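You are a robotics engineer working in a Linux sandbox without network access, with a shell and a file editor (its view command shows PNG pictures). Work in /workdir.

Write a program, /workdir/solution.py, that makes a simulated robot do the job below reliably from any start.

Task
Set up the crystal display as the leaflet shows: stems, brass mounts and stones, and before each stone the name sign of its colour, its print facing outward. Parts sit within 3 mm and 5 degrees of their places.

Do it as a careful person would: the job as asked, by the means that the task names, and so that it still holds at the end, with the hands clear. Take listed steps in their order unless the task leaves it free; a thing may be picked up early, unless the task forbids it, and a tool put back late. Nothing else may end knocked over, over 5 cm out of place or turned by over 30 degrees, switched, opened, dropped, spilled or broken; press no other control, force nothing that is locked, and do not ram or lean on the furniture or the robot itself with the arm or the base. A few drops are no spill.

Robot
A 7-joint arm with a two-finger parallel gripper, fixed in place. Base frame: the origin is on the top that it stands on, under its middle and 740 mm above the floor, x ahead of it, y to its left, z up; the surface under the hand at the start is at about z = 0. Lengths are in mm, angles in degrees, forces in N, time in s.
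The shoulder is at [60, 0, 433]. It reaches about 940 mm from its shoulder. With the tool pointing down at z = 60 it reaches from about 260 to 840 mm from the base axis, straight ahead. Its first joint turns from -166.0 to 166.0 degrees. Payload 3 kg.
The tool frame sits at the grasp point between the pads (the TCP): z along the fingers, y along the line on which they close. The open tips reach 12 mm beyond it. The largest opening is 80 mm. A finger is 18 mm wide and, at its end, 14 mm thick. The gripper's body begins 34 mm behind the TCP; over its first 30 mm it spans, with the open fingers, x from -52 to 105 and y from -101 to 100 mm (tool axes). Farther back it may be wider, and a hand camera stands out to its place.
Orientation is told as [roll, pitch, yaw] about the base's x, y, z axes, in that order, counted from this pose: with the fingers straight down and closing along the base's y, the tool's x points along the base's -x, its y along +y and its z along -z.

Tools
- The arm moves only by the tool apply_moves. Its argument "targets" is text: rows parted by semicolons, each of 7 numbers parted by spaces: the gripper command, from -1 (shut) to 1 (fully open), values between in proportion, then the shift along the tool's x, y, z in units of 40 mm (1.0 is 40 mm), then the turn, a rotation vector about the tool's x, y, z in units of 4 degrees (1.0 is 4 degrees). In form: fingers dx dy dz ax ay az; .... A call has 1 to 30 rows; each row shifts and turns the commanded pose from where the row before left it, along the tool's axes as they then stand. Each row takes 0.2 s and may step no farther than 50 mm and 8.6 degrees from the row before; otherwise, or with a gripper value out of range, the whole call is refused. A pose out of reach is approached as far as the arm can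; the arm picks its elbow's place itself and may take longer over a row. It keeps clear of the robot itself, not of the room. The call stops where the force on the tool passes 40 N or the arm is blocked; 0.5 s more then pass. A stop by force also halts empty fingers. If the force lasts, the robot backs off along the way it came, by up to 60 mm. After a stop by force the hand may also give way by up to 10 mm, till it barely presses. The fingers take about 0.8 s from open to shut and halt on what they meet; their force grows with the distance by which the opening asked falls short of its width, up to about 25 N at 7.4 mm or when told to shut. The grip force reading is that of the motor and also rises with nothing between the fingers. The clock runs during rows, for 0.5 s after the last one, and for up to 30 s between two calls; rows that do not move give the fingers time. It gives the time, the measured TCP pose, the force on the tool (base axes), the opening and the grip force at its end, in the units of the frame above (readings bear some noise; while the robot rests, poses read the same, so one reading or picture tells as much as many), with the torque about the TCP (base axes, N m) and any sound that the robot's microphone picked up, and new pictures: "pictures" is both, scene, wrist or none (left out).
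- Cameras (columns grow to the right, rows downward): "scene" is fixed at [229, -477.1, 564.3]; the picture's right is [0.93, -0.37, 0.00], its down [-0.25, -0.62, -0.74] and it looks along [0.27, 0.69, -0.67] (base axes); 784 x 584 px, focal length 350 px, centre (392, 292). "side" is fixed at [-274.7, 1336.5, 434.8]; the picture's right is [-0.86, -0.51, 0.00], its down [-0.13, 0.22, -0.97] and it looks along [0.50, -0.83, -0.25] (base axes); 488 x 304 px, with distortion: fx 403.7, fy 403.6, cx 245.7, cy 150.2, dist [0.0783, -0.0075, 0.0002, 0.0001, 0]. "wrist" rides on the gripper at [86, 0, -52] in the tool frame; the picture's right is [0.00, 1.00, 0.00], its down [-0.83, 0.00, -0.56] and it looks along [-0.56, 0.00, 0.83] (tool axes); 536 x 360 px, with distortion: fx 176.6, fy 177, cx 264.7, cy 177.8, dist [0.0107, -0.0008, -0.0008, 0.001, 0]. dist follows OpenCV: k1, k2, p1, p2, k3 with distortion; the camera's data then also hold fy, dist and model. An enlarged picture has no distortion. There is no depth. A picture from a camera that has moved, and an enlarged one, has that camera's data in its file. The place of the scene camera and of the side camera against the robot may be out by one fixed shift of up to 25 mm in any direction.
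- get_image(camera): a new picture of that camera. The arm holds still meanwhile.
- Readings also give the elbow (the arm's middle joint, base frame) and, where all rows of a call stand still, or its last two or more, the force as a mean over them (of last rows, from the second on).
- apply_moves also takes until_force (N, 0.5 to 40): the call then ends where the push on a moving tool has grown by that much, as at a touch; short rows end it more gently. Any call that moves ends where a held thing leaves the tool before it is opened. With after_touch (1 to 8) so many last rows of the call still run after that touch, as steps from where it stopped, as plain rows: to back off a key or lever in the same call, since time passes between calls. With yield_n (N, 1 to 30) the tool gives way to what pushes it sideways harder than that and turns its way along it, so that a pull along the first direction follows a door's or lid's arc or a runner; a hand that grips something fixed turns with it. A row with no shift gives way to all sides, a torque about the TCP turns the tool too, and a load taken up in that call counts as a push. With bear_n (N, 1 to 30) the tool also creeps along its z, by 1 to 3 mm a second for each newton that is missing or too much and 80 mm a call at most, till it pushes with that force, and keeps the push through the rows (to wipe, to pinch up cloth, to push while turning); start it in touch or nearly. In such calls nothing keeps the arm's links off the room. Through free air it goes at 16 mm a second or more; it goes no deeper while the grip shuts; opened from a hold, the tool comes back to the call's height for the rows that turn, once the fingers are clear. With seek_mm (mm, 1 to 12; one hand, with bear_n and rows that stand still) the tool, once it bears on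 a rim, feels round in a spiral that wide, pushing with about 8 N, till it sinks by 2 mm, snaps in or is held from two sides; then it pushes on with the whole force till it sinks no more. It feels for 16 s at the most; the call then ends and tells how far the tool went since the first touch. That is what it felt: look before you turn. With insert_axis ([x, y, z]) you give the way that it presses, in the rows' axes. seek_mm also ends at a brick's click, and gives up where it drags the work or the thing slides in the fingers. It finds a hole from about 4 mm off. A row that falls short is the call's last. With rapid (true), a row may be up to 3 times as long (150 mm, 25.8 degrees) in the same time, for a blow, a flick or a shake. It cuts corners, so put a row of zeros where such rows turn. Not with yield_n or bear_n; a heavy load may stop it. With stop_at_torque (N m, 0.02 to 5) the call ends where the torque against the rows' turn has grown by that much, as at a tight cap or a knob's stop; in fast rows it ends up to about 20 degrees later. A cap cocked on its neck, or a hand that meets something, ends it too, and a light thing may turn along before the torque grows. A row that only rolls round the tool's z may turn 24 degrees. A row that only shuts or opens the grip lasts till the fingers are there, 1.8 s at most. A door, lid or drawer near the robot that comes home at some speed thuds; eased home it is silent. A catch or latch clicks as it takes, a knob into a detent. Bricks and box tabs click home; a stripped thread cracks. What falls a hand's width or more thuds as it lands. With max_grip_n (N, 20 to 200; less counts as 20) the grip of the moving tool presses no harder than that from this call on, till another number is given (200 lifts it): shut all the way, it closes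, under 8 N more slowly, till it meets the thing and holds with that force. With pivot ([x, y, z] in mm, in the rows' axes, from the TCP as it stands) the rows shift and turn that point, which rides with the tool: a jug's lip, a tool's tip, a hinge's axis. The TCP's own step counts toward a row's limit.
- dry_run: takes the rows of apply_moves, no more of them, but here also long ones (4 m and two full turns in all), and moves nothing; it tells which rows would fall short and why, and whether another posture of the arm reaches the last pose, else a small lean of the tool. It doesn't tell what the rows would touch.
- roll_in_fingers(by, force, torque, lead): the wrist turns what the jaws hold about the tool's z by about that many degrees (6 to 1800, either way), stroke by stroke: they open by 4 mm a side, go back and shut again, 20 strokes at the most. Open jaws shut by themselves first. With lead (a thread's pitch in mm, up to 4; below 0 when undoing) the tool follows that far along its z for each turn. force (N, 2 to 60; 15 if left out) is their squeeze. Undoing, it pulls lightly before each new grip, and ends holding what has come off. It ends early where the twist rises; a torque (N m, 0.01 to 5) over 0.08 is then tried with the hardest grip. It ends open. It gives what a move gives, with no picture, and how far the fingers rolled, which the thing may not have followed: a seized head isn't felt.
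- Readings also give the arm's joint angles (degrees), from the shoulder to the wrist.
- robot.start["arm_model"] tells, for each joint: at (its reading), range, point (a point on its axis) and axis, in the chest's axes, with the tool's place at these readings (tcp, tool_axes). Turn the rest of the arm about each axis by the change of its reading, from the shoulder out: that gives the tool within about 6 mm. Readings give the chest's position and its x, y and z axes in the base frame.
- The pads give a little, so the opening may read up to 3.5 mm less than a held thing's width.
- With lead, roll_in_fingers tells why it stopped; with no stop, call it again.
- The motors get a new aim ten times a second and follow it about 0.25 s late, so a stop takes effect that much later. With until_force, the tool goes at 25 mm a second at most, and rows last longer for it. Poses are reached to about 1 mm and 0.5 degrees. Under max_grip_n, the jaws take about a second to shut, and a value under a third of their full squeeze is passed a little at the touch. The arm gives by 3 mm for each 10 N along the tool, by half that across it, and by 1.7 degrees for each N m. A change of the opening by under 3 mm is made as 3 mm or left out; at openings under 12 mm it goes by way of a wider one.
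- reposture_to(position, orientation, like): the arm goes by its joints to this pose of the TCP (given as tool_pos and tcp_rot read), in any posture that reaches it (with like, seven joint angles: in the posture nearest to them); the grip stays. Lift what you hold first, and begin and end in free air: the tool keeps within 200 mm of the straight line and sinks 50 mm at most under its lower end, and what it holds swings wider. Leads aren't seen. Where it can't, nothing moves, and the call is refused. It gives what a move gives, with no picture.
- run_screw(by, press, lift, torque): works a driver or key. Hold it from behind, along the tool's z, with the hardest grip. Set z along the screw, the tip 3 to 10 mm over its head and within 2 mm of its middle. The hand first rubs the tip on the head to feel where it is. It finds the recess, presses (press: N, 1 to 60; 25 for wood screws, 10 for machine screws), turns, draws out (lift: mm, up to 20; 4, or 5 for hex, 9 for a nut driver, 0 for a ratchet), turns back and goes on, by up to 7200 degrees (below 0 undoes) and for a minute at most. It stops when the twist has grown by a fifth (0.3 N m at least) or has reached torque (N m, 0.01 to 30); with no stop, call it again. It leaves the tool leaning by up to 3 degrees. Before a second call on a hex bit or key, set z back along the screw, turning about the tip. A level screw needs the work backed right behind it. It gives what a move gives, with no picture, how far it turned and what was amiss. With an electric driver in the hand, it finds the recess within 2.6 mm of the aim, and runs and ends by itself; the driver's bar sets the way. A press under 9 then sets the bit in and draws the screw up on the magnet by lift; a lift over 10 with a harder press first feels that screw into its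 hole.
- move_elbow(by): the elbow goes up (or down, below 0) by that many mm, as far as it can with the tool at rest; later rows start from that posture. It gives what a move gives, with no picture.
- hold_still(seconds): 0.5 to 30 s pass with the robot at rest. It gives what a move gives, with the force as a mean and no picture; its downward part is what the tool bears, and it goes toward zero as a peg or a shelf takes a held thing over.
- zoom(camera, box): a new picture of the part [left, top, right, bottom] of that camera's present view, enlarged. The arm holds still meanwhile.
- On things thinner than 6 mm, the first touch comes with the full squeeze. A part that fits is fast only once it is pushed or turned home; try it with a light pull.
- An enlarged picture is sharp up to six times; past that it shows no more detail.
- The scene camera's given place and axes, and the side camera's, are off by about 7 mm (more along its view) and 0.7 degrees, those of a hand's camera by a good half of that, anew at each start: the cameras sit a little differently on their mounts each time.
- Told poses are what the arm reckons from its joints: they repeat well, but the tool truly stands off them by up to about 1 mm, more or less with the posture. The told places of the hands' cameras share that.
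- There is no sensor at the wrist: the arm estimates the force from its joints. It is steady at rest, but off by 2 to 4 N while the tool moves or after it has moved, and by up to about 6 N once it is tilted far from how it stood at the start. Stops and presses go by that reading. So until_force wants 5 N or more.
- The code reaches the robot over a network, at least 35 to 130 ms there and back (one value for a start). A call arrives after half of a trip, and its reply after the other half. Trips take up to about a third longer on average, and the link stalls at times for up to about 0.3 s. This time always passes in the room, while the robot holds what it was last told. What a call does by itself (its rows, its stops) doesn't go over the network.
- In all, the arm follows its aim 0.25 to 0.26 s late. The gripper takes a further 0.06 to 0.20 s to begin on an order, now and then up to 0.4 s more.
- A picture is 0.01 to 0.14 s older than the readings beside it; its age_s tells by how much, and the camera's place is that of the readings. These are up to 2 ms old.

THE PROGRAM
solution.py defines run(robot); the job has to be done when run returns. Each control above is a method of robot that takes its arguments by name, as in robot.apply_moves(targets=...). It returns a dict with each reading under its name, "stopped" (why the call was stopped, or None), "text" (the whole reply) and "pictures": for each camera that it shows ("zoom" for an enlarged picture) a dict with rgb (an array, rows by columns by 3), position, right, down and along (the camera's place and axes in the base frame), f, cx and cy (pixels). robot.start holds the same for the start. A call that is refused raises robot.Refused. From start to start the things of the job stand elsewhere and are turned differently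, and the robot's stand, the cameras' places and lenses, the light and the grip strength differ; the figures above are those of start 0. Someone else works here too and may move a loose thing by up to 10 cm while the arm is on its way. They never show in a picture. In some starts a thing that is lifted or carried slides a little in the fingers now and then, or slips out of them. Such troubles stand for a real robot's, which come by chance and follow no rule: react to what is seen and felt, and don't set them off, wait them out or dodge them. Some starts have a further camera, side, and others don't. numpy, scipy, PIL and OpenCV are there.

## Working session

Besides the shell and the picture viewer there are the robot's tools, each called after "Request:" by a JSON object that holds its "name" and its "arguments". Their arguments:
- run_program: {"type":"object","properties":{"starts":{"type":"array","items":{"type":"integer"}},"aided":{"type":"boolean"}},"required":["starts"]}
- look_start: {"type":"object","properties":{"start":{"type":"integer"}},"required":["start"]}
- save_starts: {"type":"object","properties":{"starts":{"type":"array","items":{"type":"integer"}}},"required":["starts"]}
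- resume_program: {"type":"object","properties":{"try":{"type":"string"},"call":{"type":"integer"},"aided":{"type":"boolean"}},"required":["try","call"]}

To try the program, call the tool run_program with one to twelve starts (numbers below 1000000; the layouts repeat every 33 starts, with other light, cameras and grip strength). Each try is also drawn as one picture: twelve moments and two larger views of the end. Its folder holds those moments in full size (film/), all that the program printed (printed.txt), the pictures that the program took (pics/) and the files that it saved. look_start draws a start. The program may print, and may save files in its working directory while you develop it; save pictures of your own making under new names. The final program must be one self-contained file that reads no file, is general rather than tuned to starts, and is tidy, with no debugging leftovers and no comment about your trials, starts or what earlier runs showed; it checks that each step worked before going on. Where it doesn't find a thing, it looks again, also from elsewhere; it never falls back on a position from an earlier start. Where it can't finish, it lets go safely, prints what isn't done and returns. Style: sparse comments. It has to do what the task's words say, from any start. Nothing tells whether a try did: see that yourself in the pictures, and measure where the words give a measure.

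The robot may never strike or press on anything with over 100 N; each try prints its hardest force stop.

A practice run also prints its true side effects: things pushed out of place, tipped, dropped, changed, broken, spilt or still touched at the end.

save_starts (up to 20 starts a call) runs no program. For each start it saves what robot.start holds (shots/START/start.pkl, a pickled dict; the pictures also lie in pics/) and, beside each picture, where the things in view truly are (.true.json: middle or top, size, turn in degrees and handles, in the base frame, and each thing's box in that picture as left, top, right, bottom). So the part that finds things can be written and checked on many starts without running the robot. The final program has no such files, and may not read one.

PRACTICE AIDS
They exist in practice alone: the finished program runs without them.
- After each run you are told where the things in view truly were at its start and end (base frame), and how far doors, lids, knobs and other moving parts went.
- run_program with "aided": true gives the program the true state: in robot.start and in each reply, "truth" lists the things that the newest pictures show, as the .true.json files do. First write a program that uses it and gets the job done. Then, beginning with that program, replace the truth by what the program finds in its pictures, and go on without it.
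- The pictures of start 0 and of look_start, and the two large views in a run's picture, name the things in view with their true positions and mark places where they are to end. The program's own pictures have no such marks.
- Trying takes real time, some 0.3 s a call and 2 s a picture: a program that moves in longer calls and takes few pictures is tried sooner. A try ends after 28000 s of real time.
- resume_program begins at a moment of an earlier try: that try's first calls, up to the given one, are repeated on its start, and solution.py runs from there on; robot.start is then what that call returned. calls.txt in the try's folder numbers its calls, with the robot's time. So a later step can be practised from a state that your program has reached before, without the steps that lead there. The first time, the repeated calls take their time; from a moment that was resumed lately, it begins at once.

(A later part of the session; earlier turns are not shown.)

```bash
cd /workdir; wc -l src/*.py; cat /tmp/mc1.txt | tail -40; tail -5 /tmp/mc.log; ps aux | grep mc.py | head
```

```text
   161 src/10_kin.py
   124 src/20_view.py
   213 src/30_shapes.py
   134 src/40_fit.py
   108 src/45_layout.py
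   335 src/47_scene.py
    37 src/48_leaflet.py
   203 src/50_plan.py
   277 src/55_grasp.py
    80 src/60_arm.py
   365 src/70_job.py
   310 src/80_build.py
   287 src/90_run.py
  2634 total
FAIL stem15 [117, 38, 5] base[-64, 268] nopush nopush nopush nopush nopush nopush nopush nopush nopush nopush nopush nopush nopush nopush nopush nopus 302s
ok   stem18 [452, 81, 5] base[147, 17] push68 push32 push13 nopush nopush *mou>mat(2) nopush *ste>rack(1) nopush nopush *ste>rack(2) nopush push108 p 564s
FAIL stem45 [143, -36, 5] base[-38, 194] nopush *sig>rack(6) nopush nopush nopush *ste>rack(4) nopush nopush nopush *ste>rack(5) nopush nopush nopush * 563s
FAIL mount1 [20, 130, 16] base[-210, 309] nopush nopush nopush nopush nopush nopush nopush nopush nopush nopush nopush nopush nopush nopush nopush nopus 91s
FAIL mount2 [253, 35, 16] base[-75, -116] nopush nopush nopush nopush *sig>rack(12) nopush *mou>mat(3) nopush nopush *sig>rack(14) nopush *ste>rack(3) n 217s
FAIL mount7 [174, -143, 48] base[-6, 86] nopush nopush *mou>mat(5) nopush nopush *ste>rack(5) nopush *ste>rack(5) nopush *ste>rack(5) 66s
FAIL mount10 [251, 45, 16] base[-28, 175] nopush *mou>mat(3) nopush nopush *ste>rack(3) nopush *ste>rack(3) nopush *ste>rack(3) 66s
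FAIL mount13 [177, 221, 16] base[52, 311] nopush nopush nopush nopush nopush nopush nopush nopush nopush nopush nopush nopush nopush nopush nopush nopus 46s
FAIL mount15 [190, 143, 16] base[9, 373] nopush nopush nopush nopush nopush nopush nopush nopush nopush nopush nopush nopush nopush nopush nopush nopus 64s
FAIL mount26 [525, 291, 16] base[347, 114] nopush nopush nopush nopush nopush nopush nopush nopush nopush nopush nopush nopush nopush nopush nopush nopus 62s
FAIL mount30 [-6, 207, 16] base[-138, 481] nopush nopush nopush nopush nopush nopush nopush nopush nopush nopush nopush nopush nopush nopush nopush nopus 86s
FAIL mount33 [334, 2, 48] base[7, 45] push8 push12 nopush nopush nopush *ste>rack(2) nopush *ste>rack(2) nopush *ste>rack(2) 64s
FAIL mount39 [145, 133, 16] base[-84, 222] nopush nopush nopush *sig>rack(11) nopush nopush nopush nopush nopush nopush nopush *sig>rack(11) nopush nopus 94s
ok   mount41 [365, 530, 16] base[85, 260] push60 nopush *mou>mat(1) push8 push12 push160 mou>goal(3) 30s
FAIL mount42 [173, 204, 16] base[-106, 134] nopush nopush *sig>rack(9) nopush *mou>mat(1) nopush nopush *ste>rack(2) nopush *sig>rack(9) nopush *ste>rack( 85s
FAIL mount43 [353, 392, 16] base[247, 258] nopush push30 nopush push16 nopush push20 nopush push4 nopush nopush nopush nopush nopush nopush nopush nopush 77s
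FAIL mount45 [245, -40, 16] base[64, 190] push20 nopush nopush push12 push40 push8 push4 nopush nopush nopush nopush nopush nopush nopush nopush nopush  96s
FAIL mount47 [203, 112, 16] base[-77, 42] nopush nopush *sig>rack(9) nopush *ste>rack(2) nopush *sig>rack(9) nopush *ste>rack(2) nopush *sig>rack(9) nop 117s
FAIL stone7 [248, -374, 11] base[67, -144] nopush *sig>rack(6) nopush *sto>mat(1) nopush *mou>mat(1) nopush *ste>rack(2) nopush *sig>rack(5) nopush *sig> 280s
FAIL stone10 [332, -175, 52] base[53, -45] nopush *mou>mat(4) nopush *mou>mat(3) nopush *mou>mat(3) 59s
FAIL stone11 [763, -237, 13] base[91, -377] nopush *sto>mat(2) nopush *sto>mat(3) nopush nopush nopush nopush nopush nopush nopush nopush nopush nopush no 56s
FAIL stone17 [351, -119, 52] base[53, -105] push70 nopush *mou>mat(1) nopush *mou>mat(1) nopush *mou>mat(1) 56s
FAIL stone18 [351, -126, 13] base[-71, -57] nopush *sig>rack(6) nopush *mou>mat(1) nopush *sig>rack(6) nopush *mou>mat(2) nopush *sig>rack(6) nopush *mou> 62s
FAIL stone25 [379, -4, 45] base[-14, -41] nopush *mou>mat(1) nopush *ste>rack(1) nopush *sig>rack(5) push60 push4 nopush *sig>rack(8) push8 nopush *mou> 163s
FAIL stone27 [217, 7, 11] base[-64, -163] nopush *sto>mat(3) nopush *mou>mat(2) nopush *ste>rack(3) nopush nopush nopush nopush nopush nopush nopush *st 156s
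FAIL stone29 [248, -357, 13] base[67, -127] nopush *mou>mat(1) nopush *ste>rack(2) nopush *sig>rack(1) nopush *mou>mat(2) nopush *ste>rack(2) nopush *sig> 340s
ok   stone30 [727, -192, 13] base[98, -320] nopush *sto>mat(2) sto>goal(8) 6s
FAIL stone31 [408, 62, 52] base[53, -15] nopush *mou>mat(2) nopush *mou>mat(2) nopush *mou>mat(2) 23s
ok   stone34 [256, -312, 13] base[-25, -382] push8 nopush *sto>mat(2) sto>goal(7) 20s
ok   stone35 [795, -226, 13] base[122, -392] push8 push8 nopush *sto>mat(2) sto>goal(9) 13s
ok   stone36 [279, -205, 13] base[62, -317] sto>bed(9) sto>goal(7) *sto>mat(3) 13s
FAIL stone37 [398, -7, 43] base[-3, -6] nopush *sto>mat(2) nopush *mou>mat(1) nopush *mou>mat(2) nopush *mou>mat(2) 32s
FAIL stone38 [326, 69, 54] base[46, -101] push160 nopush *mou>mat(2) nopush *mou>mat(3) nopush *mou>mat(3) 59s
ok   stone43 [457, -68, 43] base[-5, -141] nopush *sto>mat(1) nopush *mou>mat(1) nopush *ste>rack(5) nopush *sig>rack(9) sto>bed(3) sto>goal(6) 18s
FAIL sign3 [165, 90, 2] base[-176, -141] nopush nopush nopush nopush nopush nopush nopush nopush nopush nopush nopush nopush nopush nopush nopush nopus 94s
200 cases; fails 28 direct 106 pushed 53
ok   sign46 [582, -68, 22] base[84, -230] sig>goal(9) 0s
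ok   sign45 [165, -384, 34] base[-15, -154] sig>goal(8) 1s
ok   sign48 [482, -40, 34] base[32, -39] sig>goal(8) 1s
ok   sign49 [294, 38, 34] base[14, -132] sig>goal(10) 4s
ok   sign47 [383, 35, 2] base[103, -35] sig>bed(7) sig>rack(18) sig>goal(8) 18s
agent     7156  0.0  0.0   4320  2648 ?        S    05:32   0:00 grep mc.py
```

```bash
cd /workdir; cat src/80_build.py
```

```text
# ---------------------------------------------------------------- carrying parts

def next_try(tried, spread):
    """The likeliest offset of a seat, given those at which the part did not go in."""
    spots = np.stack(np.meshgrid(*[np.linspace(-3, 3, 25)] * 2), -1).reshape(-1, 2)
    belief = np.exp(-0.5 * ((spots / spread) ** 2).sum(1))
    for spot in tried:
        belief *= 1 - 0.97 * np.exp(-(np.linalg.norm(spots - spot, axis=1) / 0.8) ** 6)
    return spots[belief.argmax()]


class Handler(Surveyor):
    """Takes parts up and sets them down."""

    def source(self, part):
        load, blocks = balls_of(part.shape, part.T), self.scene.blocks(part)
        lifts = np.arange(0, 40.0, 2)
        clear = hand_gaps([pose(z * Z) for z in lifts], load, blocks) > 1
        return Site(self.scene, part, part.T, max(lifts[clear.argmax()] + 6, 11), 7.0, avoid=self.failed)

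    def target(self, part, holder, seat):
        T = holder.T @ seat if holder else seat
        depth = holder.shape.height - seat[2, 3] if holder else 0.0
        return Site(self.scene, part, T, depth + HOVER, 4.0, T[:3, 3] + depth * Z)

    def plan(self, part, holder, seat):
        """The best transfer; if either end of a fallen part will do for its top, it is left with the better one."""
        plans, either = [], (part.kind.name == 'stem' or part.unread) and lean_of(part.T) > 40
        for T in [part.T] + [part.T @ part.shape.over(X)] * bool(either):
            part.T = T
            plans.append((plan_transfer(self.source(part), self.target(part, holder, seat), self.arm.q), T))
        plan, part.T = min(plans, key=lambda p: p[0].cost if p[0] else np.inf)
        return plan

    def locate(self, part, spread):
        view = self.arm.look(np.r_[part.points + spread, part.points - spread], 1.3)
        if part.holder:
            self.check_seat(part.root, view)
            found = self.measure(part, [view])
        else:
            found = self.refit(part, [view], (spread, spread, spread))
        if found.score < FOUND and found.seen > 0.3:
            raise Missing(part)
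        if found.score > FOUND:
            part.T = found.T

    def grasp(self, part, plan):
        arm, visit, planned = self.arm, plan.take, part.T
        arm.open_to(plan.grip.width + 14)
        self.travel(visit.q_empty)
        view = arm.look()
        if any([self.miss(view), self.notice(view)]):
            raise Trouble('things have been moved')
        for T, spread, step in ((visit.empty[0], 6, 20), (visit.at, 3, 3.5)):
            self.locate(part, spread)
            goal = part.T @ inv(planned) @ T
            if part.kind.round and lean_of(planned) < 30:
                goal = shifted(T, apply(part.T - planned, plan.grip.spot))
            if not arm.slide(goal, step, until_force=10) and arm.miss(goal) > 2.5:
                self.failed.append(visit.at)
                arm.slide(visit.empty[0])
                arm.slide(visit.empty[1])
                raise Missing(part) if not part.holder else Trouble('the hand met something at the %s' % part)
        arm.settle(goal, 0.6, 2)
        tips = apply(arm.T, frame(-9, 9, 0, 0, 12))[:, 2].min() - part.points[:, 2].min()
        if 0 < tips < 3.5 and lean_of(planned) > 30:
            arm.slide(shifted(arm.T, (0.2 - tips) * Z), step=1)
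        arm.open_to(0)
        self.grip, held = plan.grip, inv(arm.T) @ part.T
        if not self.gripping():
            self.failed.append(visit.at)
            self.let_go(visit)
            raise Missing(part) if not part.holder else Trouble('the fingers missed the %s' % part)
        return self.squared(held, plan.held)

    @staticmethod
    def squared(held, planned):
        """The pads centre a part between them and turn it to their faces."""
        spin = rotvec(held[:3, :3] @ planned[:3, :3].T)
        if abs(spin).max() > 8:
            spin = np.zeros(3)
        return pose([held[0, 3], planned[1, 3], held[2, 3]], turn(Y, spin[1]) @ planned[:3, :3])

    def let_go(self, visit):
        arm = self.arm
        self.part = None
        arm.open_to(max(arm.opening, self.grip.width) + 8)
        offset = arm.T[:3, 3] - visit.at[:3, 3]
        for T in visit.empty:
            arm.slide(pose(T[:3, 3] + offset, arm.T[:3, :3]))

    def take(self, part, plan):
        arm, visit = self.arm, plan.take
        self.held = self.taken = self.grasp(part, plan)
        offset = arm.T[:3, 3] - visit.at[:3, 3]
        for T in visit.loaded:
            arm.slide(pose(T[:3, 3] + offset, arm.T[:3, :3]), step=10, until_force=25)
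            if not self.gripping():
                arm.open_to(0)
            if arm.opening < min(3.0, self.grip.width / 2):
                self.failed.append(visit.at)
                arm.slide(shifted(visit.loaded[-1], offset), until_force=15)
                if not part.holder:
                    raise Missing(part)
                self.locate(part, 3)
                raise Trouble('the %s stayed behind' % part)
        part.holder = part.seat = None
        self.part = part

    def check_hold(self, view):
        """Measures how the part lies in the fingers; tells whether it has sagged or swung."""
        shape, tool = self.part.shape, self.arm.T
        down = unit(np.cross(np.cross(tool[:3, 1], -Z), tool[:3, 1]))
        pads = pose(tool[:3, 3], np.stack([np.cross(tool[:3, 1], down), tool[:3, 1], down], 1))

        def refined(T):
            return fit(shape, T, [view], ways_in(tool, T, range(6)), (2, 1, 2, 1, 2, 2), (),
                       (0.5, 0.4, 0.6, 0.4, 0.7, 1), True)

        def merit(found):
            return (found.score - 0.2) * np.sqrt(found.length)

        best = kept = refined(tool @ self.taken)
        starts = [(4, 0), (13, 0), (22, 0), (31, 0), (4, 15), (4, -15), (18, 15), (18, -15)]
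        for sag, swing in starts[:1 if kept.score > 0.72 else 4 if kept.score > 0.55 else None]:
            T = pads @ pose(sag * Z, turn(Y, swing)) @ inv(pads) @ tool @ self.taken
            found = refined(fit(shape, T, [view], ways_in(pads, T, [0, 1, 2, 4]), (1 + sag / 15, 0.7, 5.5, 7), (),
                                (0.1 + sag / 100, 0.4, 3, 3), True).T)
            if found.score > kept.score + 0.1 and merit(found) > merit(best):
                best = found
        self.held, self.part.T = inv(tool) @ best.T, best.T
        if best is not kept:
            self.taken = self.held
        return best is not kept

    def check_seat(self, holder, view):
        """Measures where the holder stands, which may lean in its own seat."""
        root = holder.root
        found = fit(root.shape, root.T, [view], FREE[[0, 1, 2, 5]], (3, 3, 2, 1), self.scene.blocks(root))
        if found.score < FOUND and found.seen > 0.12:
            self.find_again(root)
            raise Trouble('the base or a rack has been moved')
        root.T = found.T
        if holder is not root:
            found = self.measure(holder, [view])
            if found.score < FOUND - 0.1 and found.seen > 0.3:
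                raise Missing(holder)
            holder.T = found.T

    def measure(self, part, views):
        """The fit of a seated part: upright in its place, or else leaning with what it stands on."""
        blocks = self.scene.blocks(part, *[p for p in self.scene.parts if p.holder is part and p is self.part])
        best = fit(part.shape, part.home, views, FREE[:3], (2, 2, 1), blocks, (0.6, 0.6, 0.2))
        if best.score < 0.62:
            foot = pose(part.home[:3, 3] * [1, 1, 0] + 20 * Z)
            T = fit(part.shape, part.home, views, ways_in(foot, part.home, [3, 4]), (5, 5), blocks).T
            found = fit(part.shape, T, views, FREE, (2, 2, 2, 4, 4, 4), blocks, (1, 1, 1, 2, 2, 2))
            if found.score > best.score + 0.12:
                best = found
        return best

    def line_up(self, holder, seat):
        """Brings the part to just over its seat."""
        arm, part = self.arm, self.part
        for _ in range(4):
            site = self.target(part, holder, seat)
            visit = site.visit(self.grip, self.held, arm.q)
            if not visit:
                raise Trouble('the %s sits too awkwardly in the fingers' % part)
            self.travel(visit.q_loaded)
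            for last in (False, True):
                view = arm.look(np.r_[apply(arm.T @ self.held, part.shape.points), site.seat + ring(35, 0, 8),
                                      [site.seat * [1, 1, 0] + BASE_TOP * Z]])
                if self.check_hold(view) and holder:
                    break
                if holder:
                    self.check_seat(holder, view)
                if last or not holder:
                    return visit
                goal = shifted(site.T @ upright(0, 0, 0, visit.turn) @ inv(self.held),
                               site.rise * Z + self.target(part, holder, seat).seat - site.seat)
                arm.slide(goal, step=10, until_force=8)
                self.check_grip()
        raise Trouble('the %s keeps sliding in the fingers' % part)

    def feel_in(self, mouth, tries):
        """Dabs the part down around where its seat should be, till it goes in."""
        arm, tried = self.arm, []
        across = unit(np.cross(Z, mouth[:3, 1]))
        axes = np.stack([across, np.cross(Z, across)])
        for _ in range(tries):
            aim = shifted(mouth, next_try(tried, (1.1, 0.7)) @ axes + 2 * Z)
            arm.slide(aim, step=6, until_force=8)
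            arm.settle(aim)
            tried.append(axes @ (arm.T - mouth)[:3, 3])
            arm.slide(shifted(arm.T, (mouth[2, 3] - 3.5 - arm.T[2, 3]) * Z), step=0.8, until_force=6)
            self.check_grip()
            if mouth[2, 3] - arm.T[2, 3] > 1.6:
                return True
            arm.slide(shifted(arm.T, 2.5 * Z), step=2.5)
        return False

    def put(self, holder, seat):
        arm, part = self.arm, self.part
        part.trials += 1
        for tries in (6, 14):
            visit = self.line_up(holder, seat)
            site = self.target(part, holder, seat)
            spin = upright(0, 0, 0, visit.turn) @ inv(self.held)
            home = (holder.home @ seat if holder else seat) @ spin
            mouth = shifted(home, site.seat - apply(home @ self.held, (0, 0, 0)))
            if not holder:
                arm.slide(shifted(home, 10 * Z), step=6, until_force=8)
                arm.slide(shifted(home, -20 * Z), step=1.5, until_force=6)
                break
            if self.feel_in(mouth, tries) and self.push_home(home):
                break
            arm.slide(shifted(mouth, HOVER * Z), step=6)
        else:
            raise Trouble('the %s does not go in' % part)
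        self.check_grip()
        arm.slide(shifted(arm.T, 0.5 * Z))
        part.holder, part.seat, part.local, part.trials = holder, seat if holder else None, seat, 0
        self.let_go(visit)
        if lean_of(seat) > 30:
            self.forget(part)
        elif not holder:
            self.locate(part, 8)
        elif part.unread or not self.sits(part, arm.look(part.points, 1.6)):
            self.examine(part)

    def push_home(self, home):
        """Lowers the part in its seat; tells whether it met anything by the depth at which that ends."""
        arm, drop = self.arm, self.grip.drop
        for force in (7, 15):
            arm.slide(shifted(arm.T, (home[2, 3] + (2 if drop else -6) - arm.T[2, 3]) * Z), step=1.5, until_force=force)
            off = (home - arm.T)[:3, 3]
            if np.hypot(*off[:2]) > 1.5:
                arm.slide(shifted(arm.T, off * [1, 1, 0] * (1 - 0.8 / np.hypot(*off[:2])) + 0.5 * Z), step=1.5)
            if -off[2] < 2 + drop:
                break
        return off[2] < 4.5

    def sits(self, part, view):
        found = self.measure(part, [view])
        off = (found.T - part.home)[:3, 3] + (found.T - part.home)[:3, :3] @ part.shape.middle
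        if found.score > FOUND:
            part.T = found.T
        return found.score > FOUND and np.linalg.norm(off) < 2.3 and lean_of(found.T) < 3.5

    def examine(self, part):
        """Looks at a seated part from the front and raises if it is not as it should be."""
        root, colour = part.root, part.colour
        for aside in (0.8, -0.8):
            pts = np.r_[part.points, part.middle * [1, 1, 0] + ring(50, BASE_TOP, 8)]
            sight = part.home[:3, :3] @ [1, aside / 3, -0.9] if part.unread else root.T[:3, :3] @ [1, aside, -1.2]
            view = self.see(pts, 230, along(sight, 30))
            self.check_seat(root, view)
            if part.unread:
                self.read_sign(part, [view])
                if part.colour != colour or np.trace(part.T[:3, :3].T @ part.home[:3, :3]) < 0:
                    part.seat = part.local
                    raise Askew(part)
            if self.sits(part, view):
                return
        if self.measure(part, [view]).score < FOUND:
            raise Missing(part)
        raise Askew(part)

    def drag(self, handle, shift):
        """Pulls the base or the sign rack along by a sign that stands in it."""
        arm, holder = self.arm, handle.holder
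        plan = self.plan_drag(handle, shift)
        if not plan:
            raise Trouble('found no way to move the base or a rack')
        self.grasp(handle, plan)
        start = arm.T
        arm.slide(shifted(start, shift), step=4, until_force=35)
        arm.settle(shifted(start, shift), 0.5, 2)
        holder.T = shifted(holder.T, (arm.T - start)[:3, 3] * [1, 1, 0])
        self.let_go(plan.leave)
        self.see_rack(holder, 45, lambda: along(-Z, 50))

    def push(self, part, far=False):
        """Moves a loose part that can't be gripped toward the open; tells whether there was a way."""
        arm = self.arm
        q, stroke = plan_push(self.scene, part, arm.q, self.rng, far)
        if not stroke:
            return False
        arm.open_to(0)
        self.travel(q)
        _, first, last, end = stroke
        if arm.slide(shifted(first, 12 * Z), until_force=8):
            arm.settle(shifted(first, 12 * Z), 0.5, 3)
            arm.slide(shifted(first, -5 * pressed(part) * Z), step=1.5, until_force=6)
        if arm.miss(first) < 6:
            begin = arm.T
            arm.slide(shifted(begin, -1.8 * pressed(part) * Z), step=1)
            arm.slide(shifted(arm.T, (last - first)[:3, 3]), step=4, until_force=12)
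            part.T = shifted(part.T, (arm.T - begin)[:3, 3])
        arm.slide(shifted(arm.T, (end - last)[:3, 3]))
        self.forget(part)
        return True

    def plan_drag(self, handle, shift):
        source = self.source(handle)
        with self.scene.supposing({handle.holder: shifted(handle.holder.T, shift)}):
            return plan_transfer(source, self.source(handle), self.arm.q)
```

```bash
cd /workdir; cat src/90_run.py; cat dev/rep.sh; cat mk.sh
```

```text
# ---------------------------------------------------------------- the job

class Place:
    """A seat of the display, with the part that belongs into it."""

    def __init__(self, kind, colour, seat, below=None):
        self.kind, self.colour, self.seat, self.below = kind, colour, seat, below
        self.part = None


def places_of(design):
    """Signs, stems, mounts and stones; within each step the order leaves the hand most room."""
    signs = [Place(SIGN, colour, pose((SLOT_X, y, BASE_TOP - SIGN.depth))) for (colour, _), y in zip(design, PLACES)]
    stems = [Place(STEMS[n], None, pose((HOLE_X, y, BASE_TOP - STEMS[n].depth))) for (_, n), y in zip(design, PLACES)]
    mounts = [Place(MOUNT, None, pose((0, 0, p.kind.shape.height - MOUNT.depth)), p) for p in stems]
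    stones = [Place(STONES[c], c, pose((0, 0, MOUNT.shape.height - STONES[c].depth)), p)
              for (c, _), p in zip(design, mounts)]
    rising = np.argsort([n for _, n in design], kind='stable')
    return ([signs[k] for k in (2, 0, 4, 1, 3)] + [stems[k] for k in rising[::-1]]
            + [mounts[k] for k in rising] + [stones[k] for k in rising])


class Builder(Handler):
    """Builds the display, clearing the way and mending mishaps as it goes."""

    places = ()

    def holder(self, place):
        return place.below.part if place.below else self.scene.base

    def spare(self, kind, colour):
        used = [p.part for p in self.places]
        return [p for p in self.scene.parts if p.kind is kind and p.colour == colour and p not in used]

    def clearings(self, part):
        """Two roomy spots on the mat within easy reach."""
        pts = mat_grid(self.scene.table, 0, 25.0, 70).reshape(-1, 3)
        room, spots = roominess(self.scene, part, pts), []
        for k in np.argsort(0.04 * np.linalg.norm(pts - part.middle, axis=1) - room)[:300]:
            if len(spots) < 2 and room[k] > 45 and all(np.linalg.norm(pts[k] - s) > 120 for s in spots):
                spots.append(pts[k])
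        return spots

    def parking(self, part):
        """Holders and seats where a part can be stood up in between, the roomiest first."""
        scene = self.scene
        rack, seats = {'sign': (scene.sign_rack, SIGN_SEATS), 'stem': (scene.stem_rack, STEM_SEATS)}.get(
            part.kind.name, (None, None))
        if not rack:
            return [(None, upright(*s, yaw)) for s in self.clearings(part) for yaw in (0, 25)]
        others = [b for p in scene.parts for b in p.blocks]
        seats = [s for s in seats if min(b.distance(apply(rack.T @ s, 28 * Z)) for b in others) > 12]
        seats.sort(key=lambda s: abs(np.linalg.norm((rack.T @ s)[:2, 3]) - 480))
        return [(rack, s @ upright(0, 0, 0, t)) for s in seats for t in (0, 180)[:1 + (rack is scene.sign_rack)]]

    def bedding(self, part, leans):
        """Poses a little over the clearings in which a part can be let go to lie there."""
        beds = []
        for R, spot, yaw in itertools.product(leans, self.clearings(part), self.rng.permutation(every(45))):
            T = upright(*spot, yaw) @ pose(R=R) @ pose(-part.shape.middle)
            beds.append((None, shifted(T, (14 - apply(T, part.shape.points)[:, 2].min()) * Z)))
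        return beds

    def move(self, part, plan, holder, seat):
        self.take(part, plan)
        self.vacate(part)
        self.put(holder, seat)
        return True

    def vacate(self, part):
        for place in self.places:
            if place.part and place.part.rests_on(part):
                place.part = None

    def park(self, part, options, onward=None):
        """Sets a part down at the first option that it can be taken to and where the onward test holds."""
        for holder, seat in options:
            plan = self.plan(part, holder, seat)
            with self.scene.supposing({part: (holder, seat)}):
                good = plan and (not onward or onward())
            if good:
                return self.move(part, plan, holder, seat)
        return False

    def rescue(self, part, onward):
        """Stands up a part that has fallen, or else brings it to where that is easier."""
        beds = self.bedding(part, [part.T[:3, :3] if lean_of(part.T) < 125 else turn(Y, 95)])
        return (self.park(part, self.parking(part), onward) or self.park(part, self.parking(part))
                or self.park(part, beds[:8], onward) or self.park(part, beds)
                or (not part.holder and self.push(part)))

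    def dig_out(self, part, onward=None):
        """Parks a part, or else the nearest one that may be in the way."""
        parts = self.scene.parts
        near = [p for p in parts if p is not part and np.linalg.norm(p.middle - part.middle) < 140
                and (not p.holder or part.fallen) and not any(q.holder is p for q in parts)]
        near.sort(key=lambda p: np.linalg.norm(p.middle - part.middle) + 100 * bool(p.holder))
        return (self.park(part, self.parking(part), onward) or any(self.park(p, self.parking(p)) for p in near)
                or (not part.holder and self.push(part, far=True)))

    def make_room(self):
        """Moves those loose parts beforehand that signs and stems would shut in."""
        scene = self.scene
        for part in [p for p in scene.parts if not p.holder and scene.base.blocks[0].distance(p.middle) < 110]:
            for _ in range(3):
                with scene.supposing(self.furnished()):
                    spots = self.parking(part)[:2]
                    free = any(plan and plan.cost < 7.5 for plan in (self.plan(part, *s) for s in spots))
                if free or part not in scene.parts or not self.attempt(self.dig_out, part):
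                    break

    def furnished(self):
        """Signs and stems as they will stand in the base."""
        moves = {}
        for place in self.places:
            spare = [p for p in self.spare(place.kind, place.colour) if p not in moves]
            if spare and not place.below and not place.part:
                moves[spare[0]] = self.scene.base, place.seat
        return moves

    def shift_for(self, holder, works):
        """A sign to pull at and a small shift of its holder after which the test holds."""
        scene = self.scene
        handles = sorted((p for p in scene.parts if p.holder is holder and p.kind is SIGN),
                         key=lambda p: np.linalg.norm(p.local[:2, 3]))
        others = [b for t in scene.things + scene.parts if t.root is not holder for b in t.blocks] + STAND[1:2]
        rim = balls_of(holder.shape, holder.T)
        away = unit((holder.middle - SHOULDER) * [1, 1, 0])
        for length, heading in itertools.product((30, 44), (0, 30, -30, 60, -60, 90, -90, 120, -120, 150, -150, 180)):
            shift = length * turn(Z, heading) @ away
            if hand_gaps([pose(shift * part) for part in (0.5, 1)], rim, others).min() > 5:
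                with scene.supposing({holder: shifted(holder.T, shift)}):
                    good = works()
                handle = good and next((h for h in handles if self.plan_drag(h, shift)), None)
                if handle:
                    return handle, shift
        return None, None

    def reach_sign(self, part, place):
        """Makes way for a sign that can't go straight into its slot."""
        scene = self.scene

        def direct():
            return self.plan(part, scene.base, place.seat)

        if self.park(part, self.parking(part), direct):
            return True
        for holder in (scene.sign_rack, scene.base):
            if not holder.origin:
                handle, shift = self.shift_for(holder, direct)
                if handle:
                    holder.origin = [holder.T]
                    self.drag(handle, shift)
                    return True
        return self.dig_out(part, direct)

    def restore_base(self):
        base = self.scene.base
        for _ in range(3):
            shift = (base.origin[0] - base.T)[:3, 3] * [1, 1, 0]
            handles = sorted((p for p in self.scene.parts if p.holder is base and p.kind is SIGN),
                             key=lambda p: abs(p.local[1, 3]))
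            handle = next((h for h in handles if np.linalg.norm(shift) > 1 and self.plan_drag(h, shift)), None)
            if handle:
                self.drag(handle, shift + 0.5 * unit(shift))

    def fill(self, place):
        """One move toward filling a place; tells whether any could be made."""
        holder, part = self.holder(place), self.part
        if not part:
            return self.fetch(place, holder)
        if part.kind is not place.kind or part.colour != place.colour or part.trials > 1:
            return self.set_down()
        self.put(holder, place.seat)
        place.part = part
        return True

    def fetch(self, place, holder):
        """Takes up a part for a place, a fallen one first, or else makes way for that."""
        def direct():
            return self.plan(part, holder, place.seat)

        parts = self.spare(place.kind, place.colour)
        if not parts:
            return self.search(place.kind, place.colour)
        parts.sort(key=lambda p: (p.holder is not holder, not p.fallen, p.root is self.scene.base,
                                  np.linalg.norm(p.middle - holder.middle)))
        for part in parts:
            plan = direct()
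            if plan:
                self.take(part, plan)
                return True
            if part.fallen and self.rescue(part, direct):
                return True
        for part in parts:
            if self.reach_sign(part, place) if part.kind is SIGN and not part.fallen else self.dig_out(part, direct):
                return True
        return False

    def set_down(self):
        """Frees the hand: stands the part up somewhere or, failing that, lays it on the mat."""
        part = self.part
        part.T = self.arm.T @ self.held
        leans = [turn(Y, tilt) @ DOWN @ self.held[:3, :3] for tilt in (0, -25, 25, -45, 45)]
        leans.sort(key=lambda R: abs(lean_of(R) - 90))
        for holder, seat in self.parking(part) * (part.trials < 3) + self.bedding(part, leans):
            if self.target(part, holder, seat).visit(self.grip, self.held, self.arm.q):
                self.put(holder, seat)
                return True
        return False

    def attempt(self, action, *args):
        """Runs a step; after a mishap it corrects the scene and tells that another try is worth it."""
        going = True
        try:
            going = action(*args)
        except Trouble as trouble:
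            print('Trouble:', trouble)
            if isinstance(trouble, Mishap):
                self.vacate(trouble.part)
            if isinstance(trouble, Missing):
                self.forget(trouble.part)
        self.recover()
        return going

    def complete(self, places):
        """Fills the places of one step, coming back to those that did not work at first."""
        for _ in range(3):
            for place in places:
                for _ in range(12):
                    if place.part or not self.holder(place) or not self.attempt(self.fill, place):
                        break

    def build(self):
        self.places = places_of(self.take_stock())
        signs, *steps = [self.places[k:k + len(PLACES)] for k in range(0, len(self.places), len(PLACES))]
        self.make_room()
        signs.sort(key=self.urgency)
        for again in range(3):
            self.complete(signs)
            if self.scene.base.origin and not again:
                self.attempt(self.restore_base)
            for places in steps:
                self.complete(places)
            self.attempt(self.inspect)
            if all(place.part for place in self.places):
                return

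    def urgency(self, place):
        """Signs go first if they are shut in or are best gripped by their ends; the middle one leads."""
        plans = [self.plan(p, self.scene.base, place.seat) for p in self.spare(SIGN, place.colour)]
        if not any(plans):
            return 1
        return 2 * (plans[0].grip.width < 20 and place.seat[1, 3] != 0)

    def inspect(self):
        """Checks every sign and the top of every column."""
        tops = [p.part for p in self.places if p.part and not any(q.below is p and q.part for q in self.places)]
        base = self.scene.base
        for y in (-90, 0, 90):
            near = [p for p in tops if abs((inv(base.T) @ p.T)[1, 3] - y) < 50]
            if near:
                view = self.see(np.concatenate([p.points for p in near] + [apply(base.T, ring(70, 0, 8, 0, y))]), 260,
                                along(base.T[:3, :3] @ [1, 0, -1.2], 30))
                self.check_seat(base, view)
                for part in near:
                    if not self.sits(part, view):
                        self.attempt(self.examine, part)

    def finish(self):
        if self.part:
            self.attempt(self.set_down)
        self.arm.slide(shifted(self.arm.T, max(0, 320 - self.arm.T[2, 3]) * Z), until_force=10)
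        for place in self.places:
            if not place.part:
                print('Not done:', Thing(place.kind.shape, place.seat, place.kind, place.colour))


def run(robot):
    builder = Builder(robot)
    try:
        builder.build()
    except Trouble as trouble:
        print('Not done:', trouble)
    builder.finish()
#!/bin/sh
# rep.sh RUN : short report
for d in /workdir/runs/$1*; do echo "== ${d##*/}"; grep -E '^(FEEL|NOTSITS|Trouble|Not done|SLID|NOTICE|END|Trace|DRAG|TESTDROP|IDENT|SEARCHED F|READ|PUSH|RESCUE|DIG|PUT .* on mat|TAKE.* lean ([3-9][0-9]|1[0-9][0-9]) )|Error|REFUSED' $d/printed.txt | grep -v 'is not where it was' | sed -E 's/  +/ /g; s/\([^ ]*, .*\) tilt/tilt/; s/ t=[0-9]+//' | cut -c1-${2:-120} | awk '/^FEEL/{printf "%s%s ", $NF, ($0~/False/)?"x":""; next} {if($0!=last)print; last=$0}' | head -${3:-14}; done
#!/bin/sh
cd /workdir; cat src/*.py dev/log.py dev/truthlog.py dev/log2.py $1 > solution.py; python -m pyflakes solution.py 2>/dev/null | grep -v -E 'redefinition|multiple imports'; python -c "import ast;ast.parse(open('solution.py').read())"
```

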